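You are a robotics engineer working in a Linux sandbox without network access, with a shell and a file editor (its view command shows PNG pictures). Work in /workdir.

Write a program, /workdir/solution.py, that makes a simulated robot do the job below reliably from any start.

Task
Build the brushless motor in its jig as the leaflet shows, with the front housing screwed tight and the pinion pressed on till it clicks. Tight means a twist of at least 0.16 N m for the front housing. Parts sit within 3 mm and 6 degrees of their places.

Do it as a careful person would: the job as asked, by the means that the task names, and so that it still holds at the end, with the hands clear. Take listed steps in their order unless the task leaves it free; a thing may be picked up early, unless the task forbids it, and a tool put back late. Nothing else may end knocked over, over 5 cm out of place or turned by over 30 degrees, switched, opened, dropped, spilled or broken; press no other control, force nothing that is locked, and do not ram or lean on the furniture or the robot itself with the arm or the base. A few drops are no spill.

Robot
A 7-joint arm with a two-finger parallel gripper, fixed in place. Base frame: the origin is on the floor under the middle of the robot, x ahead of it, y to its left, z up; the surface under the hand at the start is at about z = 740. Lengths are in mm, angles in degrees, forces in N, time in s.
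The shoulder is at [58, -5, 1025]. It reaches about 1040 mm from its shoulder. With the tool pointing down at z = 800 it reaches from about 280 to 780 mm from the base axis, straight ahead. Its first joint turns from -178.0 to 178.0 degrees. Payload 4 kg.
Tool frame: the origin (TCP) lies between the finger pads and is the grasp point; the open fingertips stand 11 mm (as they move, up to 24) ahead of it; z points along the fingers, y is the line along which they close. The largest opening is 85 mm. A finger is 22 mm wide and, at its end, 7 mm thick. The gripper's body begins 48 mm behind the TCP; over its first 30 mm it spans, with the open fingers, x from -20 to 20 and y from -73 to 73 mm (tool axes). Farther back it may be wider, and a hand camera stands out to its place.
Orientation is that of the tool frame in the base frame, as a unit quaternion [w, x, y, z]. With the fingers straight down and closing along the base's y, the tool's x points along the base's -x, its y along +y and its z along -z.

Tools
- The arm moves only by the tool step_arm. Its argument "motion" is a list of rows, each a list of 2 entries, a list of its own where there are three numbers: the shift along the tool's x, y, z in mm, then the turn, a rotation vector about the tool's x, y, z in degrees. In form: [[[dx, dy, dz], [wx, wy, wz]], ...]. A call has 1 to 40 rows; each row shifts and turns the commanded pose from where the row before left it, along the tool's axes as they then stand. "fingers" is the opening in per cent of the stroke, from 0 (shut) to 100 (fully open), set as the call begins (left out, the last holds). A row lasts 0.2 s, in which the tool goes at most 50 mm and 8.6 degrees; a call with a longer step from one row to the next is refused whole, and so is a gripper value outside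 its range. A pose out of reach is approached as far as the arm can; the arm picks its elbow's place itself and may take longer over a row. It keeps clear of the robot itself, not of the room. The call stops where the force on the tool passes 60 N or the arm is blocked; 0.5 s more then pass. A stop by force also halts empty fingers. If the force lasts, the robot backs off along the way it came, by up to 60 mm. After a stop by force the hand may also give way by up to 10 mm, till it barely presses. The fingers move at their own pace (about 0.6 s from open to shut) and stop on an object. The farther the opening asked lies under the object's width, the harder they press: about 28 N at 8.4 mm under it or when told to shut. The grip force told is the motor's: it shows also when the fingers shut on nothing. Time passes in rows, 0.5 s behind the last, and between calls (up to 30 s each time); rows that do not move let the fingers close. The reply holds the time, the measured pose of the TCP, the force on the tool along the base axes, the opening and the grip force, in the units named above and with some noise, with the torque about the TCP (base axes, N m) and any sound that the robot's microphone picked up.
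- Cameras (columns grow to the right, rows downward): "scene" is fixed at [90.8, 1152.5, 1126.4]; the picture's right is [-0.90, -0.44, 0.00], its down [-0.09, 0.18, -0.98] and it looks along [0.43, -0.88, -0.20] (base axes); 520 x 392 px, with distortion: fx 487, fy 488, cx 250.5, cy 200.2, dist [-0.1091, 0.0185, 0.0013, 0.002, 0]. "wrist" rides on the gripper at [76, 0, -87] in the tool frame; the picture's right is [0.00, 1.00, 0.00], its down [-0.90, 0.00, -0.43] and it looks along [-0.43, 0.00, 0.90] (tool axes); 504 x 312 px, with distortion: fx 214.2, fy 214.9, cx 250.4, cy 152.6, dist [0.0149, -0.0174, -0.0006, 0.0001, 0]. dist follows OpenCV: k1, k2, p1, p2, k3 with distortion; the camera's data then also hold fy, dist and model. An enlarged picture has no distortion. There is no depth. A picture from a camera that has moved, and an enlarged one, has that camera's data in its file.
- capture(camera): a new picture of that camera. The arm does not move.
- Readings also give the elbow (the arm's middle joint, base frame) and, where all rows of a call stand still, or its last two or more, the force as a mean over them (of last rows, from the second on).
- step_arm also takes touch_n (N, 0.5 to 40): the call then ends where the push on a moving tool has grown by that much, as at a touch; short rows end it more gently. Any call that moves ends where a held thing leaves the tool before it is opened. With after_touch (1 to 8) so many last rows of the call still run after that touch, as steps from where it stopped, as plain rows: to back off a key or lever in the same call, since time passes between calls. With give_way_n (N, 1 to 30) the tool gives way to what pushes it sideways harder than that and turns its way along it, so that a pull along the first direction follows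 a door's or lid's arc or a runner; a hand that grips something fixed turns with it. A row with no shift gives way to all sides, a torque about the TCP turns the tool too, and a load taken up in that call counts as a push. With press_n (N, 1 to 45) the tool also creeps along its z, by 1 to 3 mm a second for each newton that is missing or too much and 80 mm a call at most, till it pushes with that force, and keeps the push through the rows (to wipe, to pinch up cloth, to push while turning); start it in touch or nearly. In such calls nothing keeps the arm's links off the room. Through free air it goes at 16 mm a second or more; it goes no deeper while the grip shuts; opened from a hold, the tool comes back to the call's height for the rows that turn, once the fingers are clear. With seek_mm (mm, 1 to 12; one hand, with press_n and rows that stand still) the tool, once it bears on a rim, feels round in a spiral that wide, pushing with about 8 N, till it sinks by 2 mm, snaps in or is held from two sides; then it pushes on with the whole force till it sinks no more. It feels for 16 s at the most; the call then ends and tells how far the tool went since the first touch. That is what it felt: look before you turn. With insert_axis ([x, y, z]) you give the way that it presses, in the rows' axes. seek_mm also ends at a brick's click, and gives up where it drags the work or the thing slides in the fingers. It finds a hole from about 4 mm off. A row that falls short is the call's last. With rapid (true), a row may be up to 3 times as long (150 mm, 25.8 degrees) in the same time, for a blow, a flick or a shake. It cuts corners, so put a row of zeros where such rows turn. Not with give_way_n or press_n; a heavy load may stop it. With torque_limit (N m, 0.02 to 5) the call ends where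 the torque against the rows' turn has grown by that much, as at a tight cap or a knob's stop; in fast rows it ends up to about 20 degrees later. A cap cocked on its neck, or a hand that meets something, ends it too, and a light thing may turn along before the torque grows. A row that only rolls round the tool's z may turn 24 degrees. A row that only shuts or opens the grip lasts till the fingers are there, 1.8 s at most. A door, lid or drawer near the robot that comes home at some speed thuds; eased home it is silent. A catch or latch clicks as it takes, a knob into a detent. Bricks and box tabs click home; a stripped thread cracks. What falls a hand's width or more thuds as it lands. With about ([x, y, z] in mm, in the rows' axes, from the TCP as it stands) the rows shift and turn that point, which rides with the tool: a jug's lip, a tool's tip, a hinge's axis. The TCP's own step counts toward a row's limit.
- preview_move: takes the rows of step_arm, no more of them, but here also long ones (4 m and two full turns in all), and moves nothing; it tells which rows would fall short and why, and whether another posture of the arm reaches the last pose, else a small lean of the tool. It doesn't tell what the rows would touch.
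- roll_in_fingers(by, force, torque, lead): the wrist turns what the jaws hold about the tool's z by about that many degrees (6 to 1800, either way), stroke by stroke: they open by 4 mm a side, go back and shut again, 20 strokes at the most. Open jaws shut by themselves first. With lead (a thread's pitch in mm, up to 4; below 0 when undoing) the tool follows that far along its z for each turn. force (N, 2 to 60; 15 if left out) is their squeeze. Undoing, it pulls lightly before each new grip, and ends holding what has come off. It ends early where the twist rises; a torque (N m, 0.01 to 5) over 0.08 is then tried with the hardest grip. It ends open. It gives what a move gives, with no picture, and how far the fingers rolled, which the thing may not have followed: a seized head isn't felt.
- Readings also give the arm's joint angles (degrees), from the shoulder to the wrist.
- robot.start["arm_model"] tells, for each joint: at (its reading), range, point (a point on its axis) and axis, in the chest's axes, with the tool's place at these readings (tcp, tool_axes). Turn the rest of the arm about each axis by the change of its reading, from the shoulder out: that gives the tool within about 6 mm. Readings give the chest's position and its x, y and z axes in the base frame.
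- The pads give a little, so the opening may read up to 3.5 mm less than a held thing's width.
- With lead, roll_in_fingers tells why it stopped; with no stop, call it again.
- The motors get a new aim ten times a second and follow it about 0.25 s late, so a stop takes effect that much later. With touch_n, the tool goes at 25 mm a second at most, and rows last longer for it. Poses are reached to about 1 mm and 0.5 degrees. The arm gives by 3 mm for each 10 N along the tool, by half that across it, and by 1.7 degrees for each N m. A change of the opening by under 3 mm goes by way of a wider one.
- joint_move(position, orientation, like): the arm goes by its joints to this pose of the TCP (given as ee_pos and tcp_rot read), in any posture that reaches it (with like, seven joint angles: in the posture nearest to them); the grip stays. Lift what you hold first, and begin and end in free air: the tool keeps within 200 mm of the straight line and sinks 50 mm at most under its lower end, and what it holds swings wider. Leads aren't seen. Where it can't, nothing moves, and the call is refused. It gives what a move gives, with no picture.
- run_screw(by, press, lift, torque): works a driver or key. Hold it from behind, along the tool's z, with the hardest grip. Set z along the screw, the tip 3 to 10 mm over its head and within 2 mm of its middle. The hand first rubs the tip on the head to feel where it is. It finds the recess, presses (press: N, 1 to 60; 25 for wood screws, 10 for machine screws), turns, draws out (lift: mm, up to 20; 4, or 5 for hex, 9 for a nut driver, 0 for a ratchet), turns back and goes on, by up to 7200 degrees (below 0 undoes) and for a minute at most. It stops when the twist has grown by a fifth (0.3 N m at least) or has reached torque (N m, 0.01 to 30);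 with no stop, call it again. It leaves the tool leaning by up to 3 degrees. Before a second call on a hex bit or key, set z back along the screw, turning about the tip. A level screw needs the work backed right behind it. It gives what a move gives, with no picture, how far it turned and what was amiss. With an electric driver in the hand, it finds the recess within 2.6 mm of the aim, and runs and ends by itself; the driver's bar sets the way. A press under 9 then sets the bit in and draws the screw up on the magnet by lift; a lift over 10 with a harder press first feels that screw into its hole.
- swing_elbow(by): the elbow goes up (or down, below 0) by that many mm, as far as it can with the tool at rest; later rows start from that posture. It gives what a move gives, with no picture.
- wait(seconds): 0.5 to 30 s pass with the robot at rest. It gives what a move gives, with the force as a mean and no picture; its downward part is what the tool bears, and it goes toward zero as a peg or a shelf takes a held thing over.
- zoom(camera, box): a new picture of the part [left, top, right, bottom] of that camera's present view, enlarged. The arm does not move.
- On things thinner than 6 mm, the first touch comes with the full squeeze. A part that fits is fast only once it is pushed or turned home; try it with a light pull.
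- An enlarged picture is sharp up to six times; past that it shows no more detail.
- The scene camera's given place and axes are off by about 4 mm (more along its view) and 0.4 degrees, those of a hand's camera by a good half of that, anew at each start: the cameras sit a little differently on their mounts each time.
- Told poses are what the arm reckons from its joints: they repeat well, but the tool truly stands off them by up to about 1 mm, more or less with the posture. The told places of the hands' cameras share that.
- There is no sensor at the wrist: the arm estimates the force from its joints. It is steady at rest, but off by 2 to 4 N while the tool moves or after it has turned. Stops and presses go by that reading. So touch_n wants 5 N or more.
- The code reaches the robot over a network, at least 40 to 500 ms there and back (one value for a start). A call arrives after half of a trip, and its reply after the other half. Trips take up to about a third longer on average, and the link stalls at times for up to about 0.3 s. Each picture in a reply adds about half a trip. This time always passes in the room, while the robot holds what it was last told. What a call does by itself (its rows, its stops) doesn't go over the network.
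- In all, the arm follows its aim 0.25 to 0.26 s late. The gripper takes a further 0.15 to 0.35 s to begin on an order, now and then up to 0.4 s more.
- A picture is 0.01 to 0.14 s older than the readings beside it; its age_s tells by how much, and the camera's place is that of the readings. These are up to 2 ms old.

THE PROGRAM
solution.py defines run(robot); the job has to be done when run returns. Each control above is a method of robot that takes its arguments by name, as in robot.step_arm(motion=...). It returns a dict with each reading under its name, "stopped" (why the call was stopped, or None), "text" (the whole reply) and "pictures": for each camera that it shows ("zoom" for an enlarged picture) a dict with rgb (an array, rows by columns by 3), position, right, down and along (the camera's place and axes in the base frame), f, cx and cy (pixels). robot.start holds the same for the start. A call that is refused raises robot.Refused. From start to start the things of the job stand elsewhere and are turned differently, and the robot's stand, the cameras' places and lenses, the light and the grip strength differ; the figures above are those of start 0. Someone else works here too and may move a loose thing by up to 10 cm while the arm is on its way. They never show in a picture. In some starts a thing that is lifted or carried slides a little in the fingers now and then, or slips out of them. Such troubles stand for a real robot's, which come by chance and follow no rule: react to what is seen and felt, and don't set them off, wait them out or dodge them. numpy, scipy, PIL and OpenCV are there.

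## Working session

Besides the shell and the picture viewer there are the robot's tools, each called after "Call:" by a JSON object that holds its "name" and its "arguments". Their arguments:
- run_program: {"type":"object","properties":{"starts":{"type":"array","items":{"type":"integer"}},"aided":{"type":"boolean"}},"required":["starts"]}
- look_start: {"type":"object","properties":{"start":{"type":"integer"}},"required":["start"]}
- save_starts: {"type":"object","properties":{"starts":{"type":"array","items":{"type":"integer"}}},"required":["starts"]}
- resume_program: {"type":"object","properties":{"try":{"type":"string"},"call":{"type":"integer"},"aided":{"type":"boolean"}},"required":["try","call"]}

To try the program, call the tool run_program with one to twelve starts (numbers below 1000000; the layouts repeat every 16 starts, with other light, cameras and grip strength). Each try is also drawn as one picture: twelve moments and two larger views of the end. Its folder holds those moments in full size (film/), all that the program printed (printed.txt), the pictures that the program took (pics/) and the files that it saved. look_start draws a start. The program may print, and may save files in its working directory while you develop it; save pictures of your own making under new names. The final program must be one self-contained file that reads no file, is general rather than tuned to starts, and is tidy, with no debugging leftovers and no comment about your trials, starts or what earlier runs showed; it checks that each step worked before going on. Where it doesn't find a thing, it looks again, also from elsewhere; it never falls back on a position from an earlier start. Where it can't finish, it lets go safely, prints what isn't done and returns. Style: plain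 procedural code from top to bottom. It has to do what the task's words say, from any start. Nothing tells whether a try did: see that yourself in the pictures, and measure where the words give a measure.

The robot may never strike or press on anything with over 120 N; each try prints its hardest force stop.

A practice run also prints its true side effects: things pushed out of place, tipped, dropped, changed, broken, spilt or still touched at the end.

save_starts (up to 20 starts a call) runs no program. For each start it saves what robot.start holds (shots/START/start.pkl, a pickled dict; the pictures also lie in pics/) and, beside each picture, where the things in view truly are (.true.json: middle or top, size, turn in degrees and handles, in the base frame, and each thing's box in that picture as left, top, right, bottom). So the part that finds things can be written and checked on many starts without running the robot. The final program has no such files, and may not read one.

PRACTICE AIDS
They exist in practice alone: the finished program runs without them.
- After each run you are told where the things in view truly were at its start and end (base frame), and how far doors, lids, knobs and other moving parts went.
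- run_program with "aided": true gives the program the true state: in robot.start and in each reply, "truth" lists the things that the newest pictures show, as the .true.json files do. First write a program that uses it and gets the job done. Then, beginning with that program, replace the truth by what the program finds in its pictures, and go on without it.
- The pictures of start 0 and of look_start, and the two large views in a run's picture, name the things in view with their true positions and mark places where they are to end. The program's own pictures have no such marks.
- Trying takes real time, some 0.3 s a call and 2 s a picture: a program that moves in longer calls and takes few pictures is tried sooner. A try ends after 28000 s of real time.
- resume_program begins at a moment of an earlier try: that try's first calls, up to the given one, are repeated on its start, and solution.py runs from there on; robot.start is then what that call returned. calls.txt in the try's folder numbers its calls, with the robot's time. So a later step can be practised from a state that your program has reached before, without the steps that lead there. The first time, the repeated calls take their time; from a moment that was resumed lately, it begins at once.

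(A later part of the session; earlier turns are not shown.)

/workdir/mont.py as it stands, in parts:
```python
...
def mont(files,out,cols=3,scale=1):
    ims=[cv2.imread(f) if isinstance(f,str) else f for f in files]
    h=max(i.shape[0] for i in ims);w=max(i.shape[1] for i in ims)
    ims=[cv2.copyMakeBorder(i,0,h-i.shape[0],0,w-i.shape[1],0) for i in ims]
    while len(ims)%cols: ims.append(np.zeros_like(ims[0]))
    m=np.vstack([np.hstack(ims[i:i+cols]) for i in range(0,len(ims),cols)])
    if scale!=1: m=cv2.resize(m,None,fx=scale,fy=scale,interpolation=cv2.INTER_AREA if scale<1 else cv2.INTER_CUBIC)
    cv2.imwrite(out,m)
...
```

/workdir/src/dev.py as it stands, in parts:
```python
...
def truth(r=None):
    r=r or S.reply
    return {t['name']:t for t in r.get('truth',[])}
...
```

```bash
cd /workdir; ls; ls runs; cat src/a_head.py src/b_motion.py src/dev.py; cat mont.py
```

```text
lib0.py
mont.py
pics
runs
shots
solution.py
src
start0
002_start1
003_start1
005_start1
006_start1
007_start1
008_start1
009_start1
010_start1
011_start1
012_start100
012_start101
012_start102
012_start103
012_start104
012_start105
012_start106
012_start107
012_start108
012_start109
012_start110
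012_start111
"""Builds the brushless motor in its jig, in the order of the leaflet."""
import itertools
from types import SimpleNamespace

import cv2
import numpy as np
from scipy.optimize import least_squares
from scipy.spatial.transform import Rotation

UP = np.array([0.0, 0.0, 1.0])
DOWN = np.diag([-1.0, 1.0, -1.0])
STILL = [[0, 0, 0], [0, 0, 0]]
UPPER_ARM, FOREARM, HAND = 420.8, 314.4, 309.5

S = SimpleNamespace()


# ---------------------------------------------------------------- geometry

def unit(v):
    return np.asarray(v, float) / max(np.linalg.norm(v), 1e-9)


def turn(axis, degrees):
    return Rotation.from_rotvec(unit(axis) * np.radians(degrees)).as_matrix()


def turn_onto(a, b):
    """The shortest rotation that takes direction a to direction b."""
    axis = np.cross(a, b)
    if np.linalg.norm(axis) < 1e-9:
        axis = np.cross(a, [0.6, 0.8, 0.01])
    return turn(axis, angle(a, b))


def angle(a, b):
    return np.degrees(np.arctan2(np.linalg.norm(np.cross(a, b)), np.dot(a, b)))


def heading(degrees):
    return np.array([np.cos(np.radians(degrees)), np.sin(np.radians(degrees)), 0.0])


def bearing(v):
    return np.degrees(np.arctan2(v[1], v[0]))


def wrap(degrees):
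    return (degrees + 180.0) % 360.0 - 180.0


def at_height(p, z):
    return np.array([p[0], p[1], z], float)


def flat_distance(a, b):
    return float(np.hypot(a[0] - b[0], a[1] - b[1]))


# ---------------------------------------------------------------- the arm

def posture(p, R):
    """Joint angles for a tool pose with the elbow up, or None if it is out of easy reach."""
    wrist = p - HAND * R[:, 2] - S.shoulder
    span = np.linalg.norm(wrist)
    if not 260 < span < UPPER_ARM + FOREARM - 9 or np.hypot(*wrist[:2]) < 120:
        return None
    j1 = bearing(wrist)
    j4 = np.arccos((span ** 2 - UPPER_ARM ** 2 - FOREARM ** 2) / (2 * UPPER_ARM * FOREARM))
    j2 = np.arccos(wrist[2] / span) - np.arctan2(FOREARM * np.sin(j4), UPPER_ARM + FOREARM * np.cos(j4))
    W = (turn(UP, j1) @ turn([0, 1, 0], np.degrees(j2 + j4))).T @ R
    j5, j6 = -bearing(W[:, 2]), angle(W[:, 2], UP)
    j7 = wrap(180 - bearing([-W[2, 0], W[2, 1]]))
    return np.array([j1, np.degrees(j2), 0.0, np.degrees(j4), j5, j6, j7])


def reachable(p, R):
    q = posture(p, R)
    return q is not None and abs(q[4]) < 100 and 10 < q[5] < 111 and abs(q[6]) < 166


def tool_pose(place, roll):
    """Fingers straight down over a place, with the last joint at the angle roll."""
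    return turn(UP, bearing(place - S.shoulder) + roll - 180) @ DOWN


def note(reply, free=False):
    """Takes in a reply; keeps an estimate of the commanded pose, from which the next rows count."""
    S.reply = reply
    w, x, y, z = reply["tcp_rot"]
    S.p, S.R = np.array(reply["ee_pos"], float), Rotation.from_quat([x, y, z, w]).as_matrix()
    S.width = reply["grip_width"]
    if free and not reply["stopped"] and np.linalg.norm(S.p - S.aim_p) < 2.5:
        S.aim_p = S.aim_p + 0.25 * (S.p - S.aim_p)
        S.aim_R = S.aim_R @ Rotation.from_rotvec(0.25 * Rotation.from_matrix(S.aim_R.T @ S.R).as_rotvec()).as_matrix()
    else:
        S.aim_p, S.aim_R = S.p.copy(), S.R.copy()
    return reply


def lean_and_yaw(p, R, roll):
    """Splits an orientation into a lean and a yaw that is unwound as the last joint is."""
    lean = turn_onto(-UP, R[:, 2])
    yaw = bearing((lean.T @ R @ DOWN)[:, 0])
    near = bearing(p - S.shoulder) + roll - 180
    return Rotation.from_matrix(lean).as_rotvec(), near + wrap(yaw - near)


def path_to(p, R, step):
    """Poses on a straight line from the commanded pose that keep the last joint off its stop."""
    q = posture(p, R)
    roll = S.reply["joint angles"][6]
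    lean0, yaw0 = lean_and_yaw(S.aim_p, S.aim_R, roll)
    lean1, yaw1 = lean_and_yaw(p, R, roll if q is None else q[6])
    sweep = np.hypot(np.degrees(np.linalg.norm(lean1 - lean0)), yaw1 - yaw0)
    n = int(max(1, np.ceil(np.linalg.norm(p - S.aim_p) / step), np.ceil(sweep / min(7.5, 1 + step / 4))))
    return [(S.aim_p + t * (p - S.aim_p),
             Rotation.from_rotvec(lean0 + t * (lean1 - lean0)).as_matrix() @ turn(UP, yaw0 + t * (yaw1 - yaw0)) @ DOWN)
            for t in np.arange(1, n + 1) / n]


def move(p, R=None, step=40.0, **options):
    """Moves the tool on a straight line; returns False if it was stopped on the way."""
    p, R = np.array(p, float), S.aim_R if R is None else R
    poses = path_to(p, R, step)
    for first in range(0, len(poses), 40):
        rows = []
        for p1, R1 in poses[first:first + 40]:
            shift = S.aim_R.T @ (p1 - S.aim_p)
            twist = Rotation.from_matrix(S.aim_R.T @ R1).as_rotvec(degrees=True)
            rows.append([shift.tolist(), twist.tolist()])
            S.aim_p, S.aim_R = p1, R1
        if note(S.robot.step_arm(motion=rows, **options), free=True)["stopped"]:
            return False
    return np.linalg.norm(S.p - p) < 4


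def set_fingers(width, rows=3):
    note(S.robot.step_arm(motion=[STILL] * rows, fingers=float(np.clip(width / 0.85, 0, 100))), free=True)


import pickle
LOG=[]
def truth(r=None):
    r=r or S.reply
    return {t['name']:t for t in r.get('truth',[])}
def show(tag=''):
    r=S.reply
    print(tag,r['time_s'],r['ee_pos'],r['tcp_rot'],'F',r['contact_force'],'M',r['moment'],'w',r['grip_width'],r['finger_force'],np.round(r['joint angles']).astype(int).tolist(),r['stopped'] or '', [l for l in r['text'].split('\n') if ':' not in l or l.split(':')[0] not in ('time_s','ee_pos','tcp_rot','contact_force','moment','grip_width','finger_force','joint angles','elbow',"joints allow a turn about the tool's z of",'chest position','chest axes')])
CAM=np.array([75.8,0,-87.]); CA=np.array([-0.43,0,0.903]); CD=np.array([-.903,0,-.43]);CR=np.array([0,1.,0])
def zoomat(P,half,tag=''):
    p,R=S.p,S.R; c=p+R@CAM; d=np.array(P)-c
    z=d@(R@CA); u=250.4+214.2*(d@(R@CR))/z; v=152.6+214.2*(d@(R@CD))/z
    h=max(26,214.2*half/z); w=h*504/312
    u=np.clip(u,w,504-w);v=np.clip(v,h,312-h)
    r=S.robot.zoom(camera='wrist',box=[int(u-w),int(v-h),int(u+w),int(v+h)])
    LOG.append(dict(tag=tag,pic=r['pictures']['zoom'],p=S.p,R=S.R,width=S.width,truth=r.get('truth')))
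    pickle.dump(LOG,open('log.pkl','wb'))
    return r
def zscene(P,half):
    c=S.robot.start['pictures'].get('scene') or S.robot.capture(camera='scene')['pictures']['scene']; d=np.array(P)-c['position']; z=d@c['along']
    u=c['cx']+c['f']*(d@c['right'])/z; v=c['cy']+c['f']*(d@c['down'])/z
    h=max(33,c['f']*half/z); w=h*520/392
    return S.robot.zoom(camera='scene',box=[int(u-w),int(v-h),int(u+w),int(v+h)])
def dev_init(robot):
    S.robot=robot; S.shoulder=np.array([60.,0,1025]); note(robot.start)
def tip_reach(width):
    return 24 - 57.15 + np.sqrt(57.15**2 - (width/2-6.2)**2)
def jm(p,R):
    q=posture(p,R)
    note(S.robot.joint_move(position=p.tolist(),orientation=np.roll(Rotation.from_matrix(R).as_quat(),1).tolist(),like=q.tolist())); S.aim_p,S.aim_R=p.copy(),R.copy(); show('jm')
def settle(p,R,tol=0.35,n=5):
    move(p,R)
    for i in range(n):
        e=p-S.p
        if np.hypot(*e[:2])<tol: break
        move(p+0.5*e,R)
def tt(n):
    t=truth().get(n); print('   truth',n,t and (t['centre'],t['tilt'],t['foot_top_z'],t['yaw']))
import sys,cv2,numpy as np
def mont(files,out,cols=3,scale=1):
    ims=[cv2.imread(f) if isinstance(f,str) else f for f in files]
    h=max(i.shape[0] for i in ims);w=max(i.shape[1] for i in ims)
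    ims=[cv2.copyMakeBorder(i,0,h-i.shape[0],0,w-i.shape[1],0) for i in ims]
    while len(ims)%cols: ims.append(np.zeros_like(ims[0]))
    m=np.vstack([np.hstack(ims[i:i+cols]) for i in range(0,len(ims),cols)])
    if scale!=1: m=cv2.resize(m,None,fx=scale,fy=scale,interpolation=cv2.INTER_AREA if scale<1 else cv2.INTER_CUBIC)
    cv2.imwrite(out,m)
if __name__=='__main__':
    mont(sys.argv[4:],sys.argv[1],int(sys.argv[2]),float(sys.argv[3]))
```

```bash
cd /workdir; tail -n 70 solution.py; ls runs/012_start100 runs/012_start100/pics | head -80
```

```text
            twist = Rotation.from_matrix(S.aim_R.T @ R1).as_rotvec(degrees=True)
            rows.append([shift.tolist(), twist.tolist()])
            S.aim_p, S.aim_R = p1, R1
        if note(S.robot.step_arm(motion=rows, **options), free=True)["stopped"]:
            return False
    return np.linalg.norm(S.p - p) < 4


def set_fingers(width, rows=3):
    note(S.robot.step_arm(motion=[STILL] * rows, fingers=float(np.clip(width / 0.85, 0, 100))), free=True)


import pickle
LOG=[]
def truth(r=None):
    r=r or S.reply
    return {t['name']:t for t in r.get('truth',[])}
def show(tag=''):
    r=S.reply
    print(tag,r['time_s'],r['ee_pos'],r['tcp_rot'],'F',r['contact_force'],'M',r['moment'],'w',r['grip_width'],r['finger_force'],np.round(r['joint angles']).astype(int).tolist(),r['stopped'] or '', [l for l in r['text'].split('\n') if ':' not in l or l.split(':')[0] not in ('time_s','ee_pos','tcp_rot','contact_force','moment','grip_width','finger_force','joint angles','elbow',"joints allow a turn about the tool's z of",'chest position','chest axes')])
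CAM=np.array([75.8,0,-87.]); CA=np.array([-0.43,0,0.903]); CD=np.array([-.903,0,-.43]);CR=np.array([0,1.,0])
def zoomat(P,half,tag=''):
    p,R=S.p,S.R; c=p+R@CAM; d=np.array(P)-c
    z=d@(R@CA); u=250.4+214.2*(d@(R@CR))/z; v=152.6+214.2*(d@(R@CD))/z
    h=max(26,214.2*half/z); w=h*504/312
    u=np.clip(u,w,504-w);v=np.clip(v,h,312-h)
    r=S.robot.zoom(camera='wrist',box=[int(u-w),int(v-h),int(u+w),int(v+h)])
    LOG.append(dict(tag=tag,pic=r['pictures']['zoom'],p=S.p,R=S.R,width=S.width,truth=r.get('truth')))
    pickle.dump(LOG,open('log.pkl','wb'))
    return r
def zscene(P,half):
    c=S.robot.start['pictures'].get('scene') or S.robot.capture(camera='scene')['pictures']['scene']; d=np.array(P)-c['position']; z=d@c['along']
    u=c['cx']+c['f']*(d@c['right'])/z; v=c['cy']+c['f']*(d@c['down'])/z
    h=max(33,c['f']*half/z); w=h*520/392
    return S.robot.zoom(camera='scene',box=[int(u-w),int(v-h),int(u+w),int(v+h)])
def dev_init(robot):
    S.robot=robot; S.shoulder=np.array([60.,0,1025]); note(robot.start)
def tip_reach(width):
    return 24 - 57.15 + np.sqrt(57.15**2 - (width/2-6.2)**2)
def jm(p,R):
    q=posture(p,R)
    note(S.robot.joint_move(position=p.tolist(),orientation=np.roll(Rotation.from_matrix(R).as_quat(),1).tolist(),like=q.tolist())); S.aim_p,S.aim_R=p.copy(),R.copy(); show('jm')
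def settle(p,R,tol=0.35,n=5):
    move(p,R)
    for i in range(n):
        e=p-S.p
        if np.hypot(*e[:2])<tol: break
        move(p+0.5*e,R)
def tt(n):
    t=truth().get(n); print('   truth',n,t and (t['centre'],t['tilt'],t['foot_top_z'],t['yaw']))
def run(robot):
    dev_init(robot); T=truth()
    def shot(tag,box):
        r=robot.zoom(camera='wrist',box=box); T.update(truth(r))
        LOG.append(dict(tag=tag,pic=r['pictures']['zoom'],p=S.p,R=S.R,width=S.width,truth=r.get('truth')))
    def station(a):
        p=at_height(S.shoulder+570*heading(a),1040); jm(p,tool_pose(p,-90)); shot('survey',[84,0,420,208])
    a0=bearing(S.p-S.shoulder)
    station(a0)
    if 'motor jig' not in T: station(a0/3)
    aj=bearing(T['motor jig']['centre']-S.shoulder)
    for d in np.arange(-56,57,16): station(aj+d)
    pickle.dump(T,open('truth.pkl','wb'))
    names=['motor jig','sensor disc','stator','rotor','cooling fan','front housing','heat sink','brass pinion']
    for n in sorted(names,key=lambda n:-bearing(T[n]['centre']-S.shoulder)):
        c=np.array(T[n]['centre']); out=heading(bearing(c-S.shoulder)); r=flat_distance(c,S.shoulder)
        for k,(back,half) in enumerate(((0,max(T[n]['size'][2]/2,T[n]['size'][0]/2 if n!='motor jig' else 30)+20),(100,max(T[n]['size'][2]/2,T[n]['size'][0]/2 if n!='motor jig' else 30)+8))):
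            p=at_height(S.shoulder+out*(min(r,690)-back),900); R=tool_pose(p,-90); p=p-10*R[:,0]
            if k==0: move(at_height(S.p,930)); jm(at_height(p,930),R)
            move(p,R); zoomat(c,half,n)
runs/012_start100:
calls.txt
film
film.png
log.pkl
pics
printed.txt
solution.py
truth.pkl

runs/012_start100/pics:
000_scene.json
000_scene.png
000_wrist.json
000_wrist.png
003_zoom.json
003_zoom.png
005_zoom.json
005_zoom.png
008_zoom.json
008_zoom.png
010_zoom.json
010_zoom.png
013_zoom.json
013_zoom.png
016_zoom.json
016_zoom.png
018_zoom.json
018_zoom.png
020_zoom.json
020_zoom.png
023_zoom.json
023_zoom.png
028_zoom.json
028_zoom.png
030_zoom.json
030_zoom.png
035_zoom.json
035_zoom.png
038_zoom.json
038_zoom.png
043_zoom.json
043_zoom.png
045_zoom.json
045_zoom.png
050_zoom.json
050_zoom.png
053_zoom.json
053_zoom.png
058_zoom.json
058_zoom.png
060_zoom.json
060_zoom.png
065_zoom.json
065_zoom.png
068_zoom.json
068_zoom.png
073_zoom.json
073_zoom.png
075_zoom.json
075_zoom.png
080_zoom.json
080_zoom.png
082_zoom.json
082_zoom.png
```

```bash
cd /workdir; cat > /tmp/v.py <<'E'
import pickle,sys,numpy as np,cv2
sys.path.insert(0,'/workdir')
from mont import mont
d=sys.argv[1]
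L=pickle.load(open(d+'/log.pkl','rb'))
mont([e['pic']['rgb'][:,:,::-1].copy() for e in L if e['tag']=='survey'],'/workdir/pics/sv.png',3,1)
mont([e['pic']['rgb'][:,:,::-1].copy() for e in L if e['tag']!='survey'],'/workdir/pics/cl.png',4,0.8)
T=pickle.load(open(d+'/truth.pkl','rb'))
for n,t in T.items(): print(n,{k:v for k,v in t.items() if k in('centre','size','tilt','yaw','foot_top_z')})
print(L[0]['pic'].keys(), {k:v for k,v in L[0]['pic'].items() if k!='rgb'})
E
python /tmp/v.py runs/012_start102
```

```text
sensor disc {'centre': [695.0, 254.0, 753.0], 'size': [35.0, 35.0, 16.0], 'yaw': 177.0, 'tilt': 19, 'foot_top_z': [739.0, 766.0]}
stator {'centre': [512.0, 303.0, 770.0], 'size': [35.0, 35.0, 44.0], 'yaw': 57.0, 'tilt': 0, 'foot_top_z': [748.0, 792.0]}
rotor {'centre': [703.0, -20.0, 777.0], 'size': [20.0, 20.0, 74.0], 'yaw': 101.0, 'tilt': 0, 'foot_top_z': [740.0, 814.0]}
cooling fan {'centre': [533.0, -123.0, 761.0], 'size': [30.0, 29.0, 9.0], 'yaw': -82.0, 'tilt': 0, 'foot_top_z': [757.0, 766.0]}
heat sink {'centre': [444.0, 447.0, 753.0], 'size': [58.0, 58.0, 26.0], 'yaw': 51.0, 'tilt': 0, 'foot_top_z': [740.0, 766.0]}
front housing {'centre': [613.0, -36.0, 776.0], 'size': [45.0, 45.0, 56.0], 'yaw': -82.0, 'tilt': 0, 'foot_top_z': [748.0, 804.0]}
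brass pinion {'centre': [615.0, -86.0, 756.0], 'size': [20.0, 20.0, 16.0], 'yaw': 81.0, 'tilt': 0, 'foot_top_z': [748.0, 764.0]}
rotor board {'centre': [577.0, -76.0, 751.0], 'size': [180.0, 180.0, 23.0], 'yaw': -82.0, 'tilt': 0, 'foot_top_z': [740.0, 763.0]}
motor jig {'centre': [595.0, 120.0, 765.0], 'size': [140.0, 100.0, 51.0], 'yaw': -90.0, 'tilt': 0, 'foot_top_z': [740.0, 791.0]}
motor leaflet {'centre': [848.0, 205.0, 873.0], 'size': [420.0, 193.0, 265.0], 'yaw': -88.0, 'tilt': 0, 'foot_top_z': [740.0, 1005.0]}
orange towel {'centre': [534.0, -735.0, 759.0]}
towel tray {'centre': [325.0, -695.0, 755.0], 'size': [220.0, 200.0, 30.0], 'yaw': -90.0, 'tilt': 0, 'foot_top_z': [740.0, 770.0]}
stator board {'centre': [595.0, 330.0, 744.0], 'size': [180.0, 180.0, 8.0], 'yaw': -90.0, 'tilt': 0, 'foot_top_z': [740.0, 748.0]}
dict_keys(['position', 'right', 'down', 'along', 'f', 'cx', 'cy', 'age_s', 'rgb']) {'position': array([ 497.3, -373.3, 1126.9]), 'right': array([-0.8385,  0.5449, -0.0009]), 'down': array([0.4923, 0.7583, 0.4274]), 'along': array([ 0.2335,  0.3578, -0.9041]), 'f': 319.9, 'cx': 249.5, 'cy': 228.9, 'age_s': 0.05}
```

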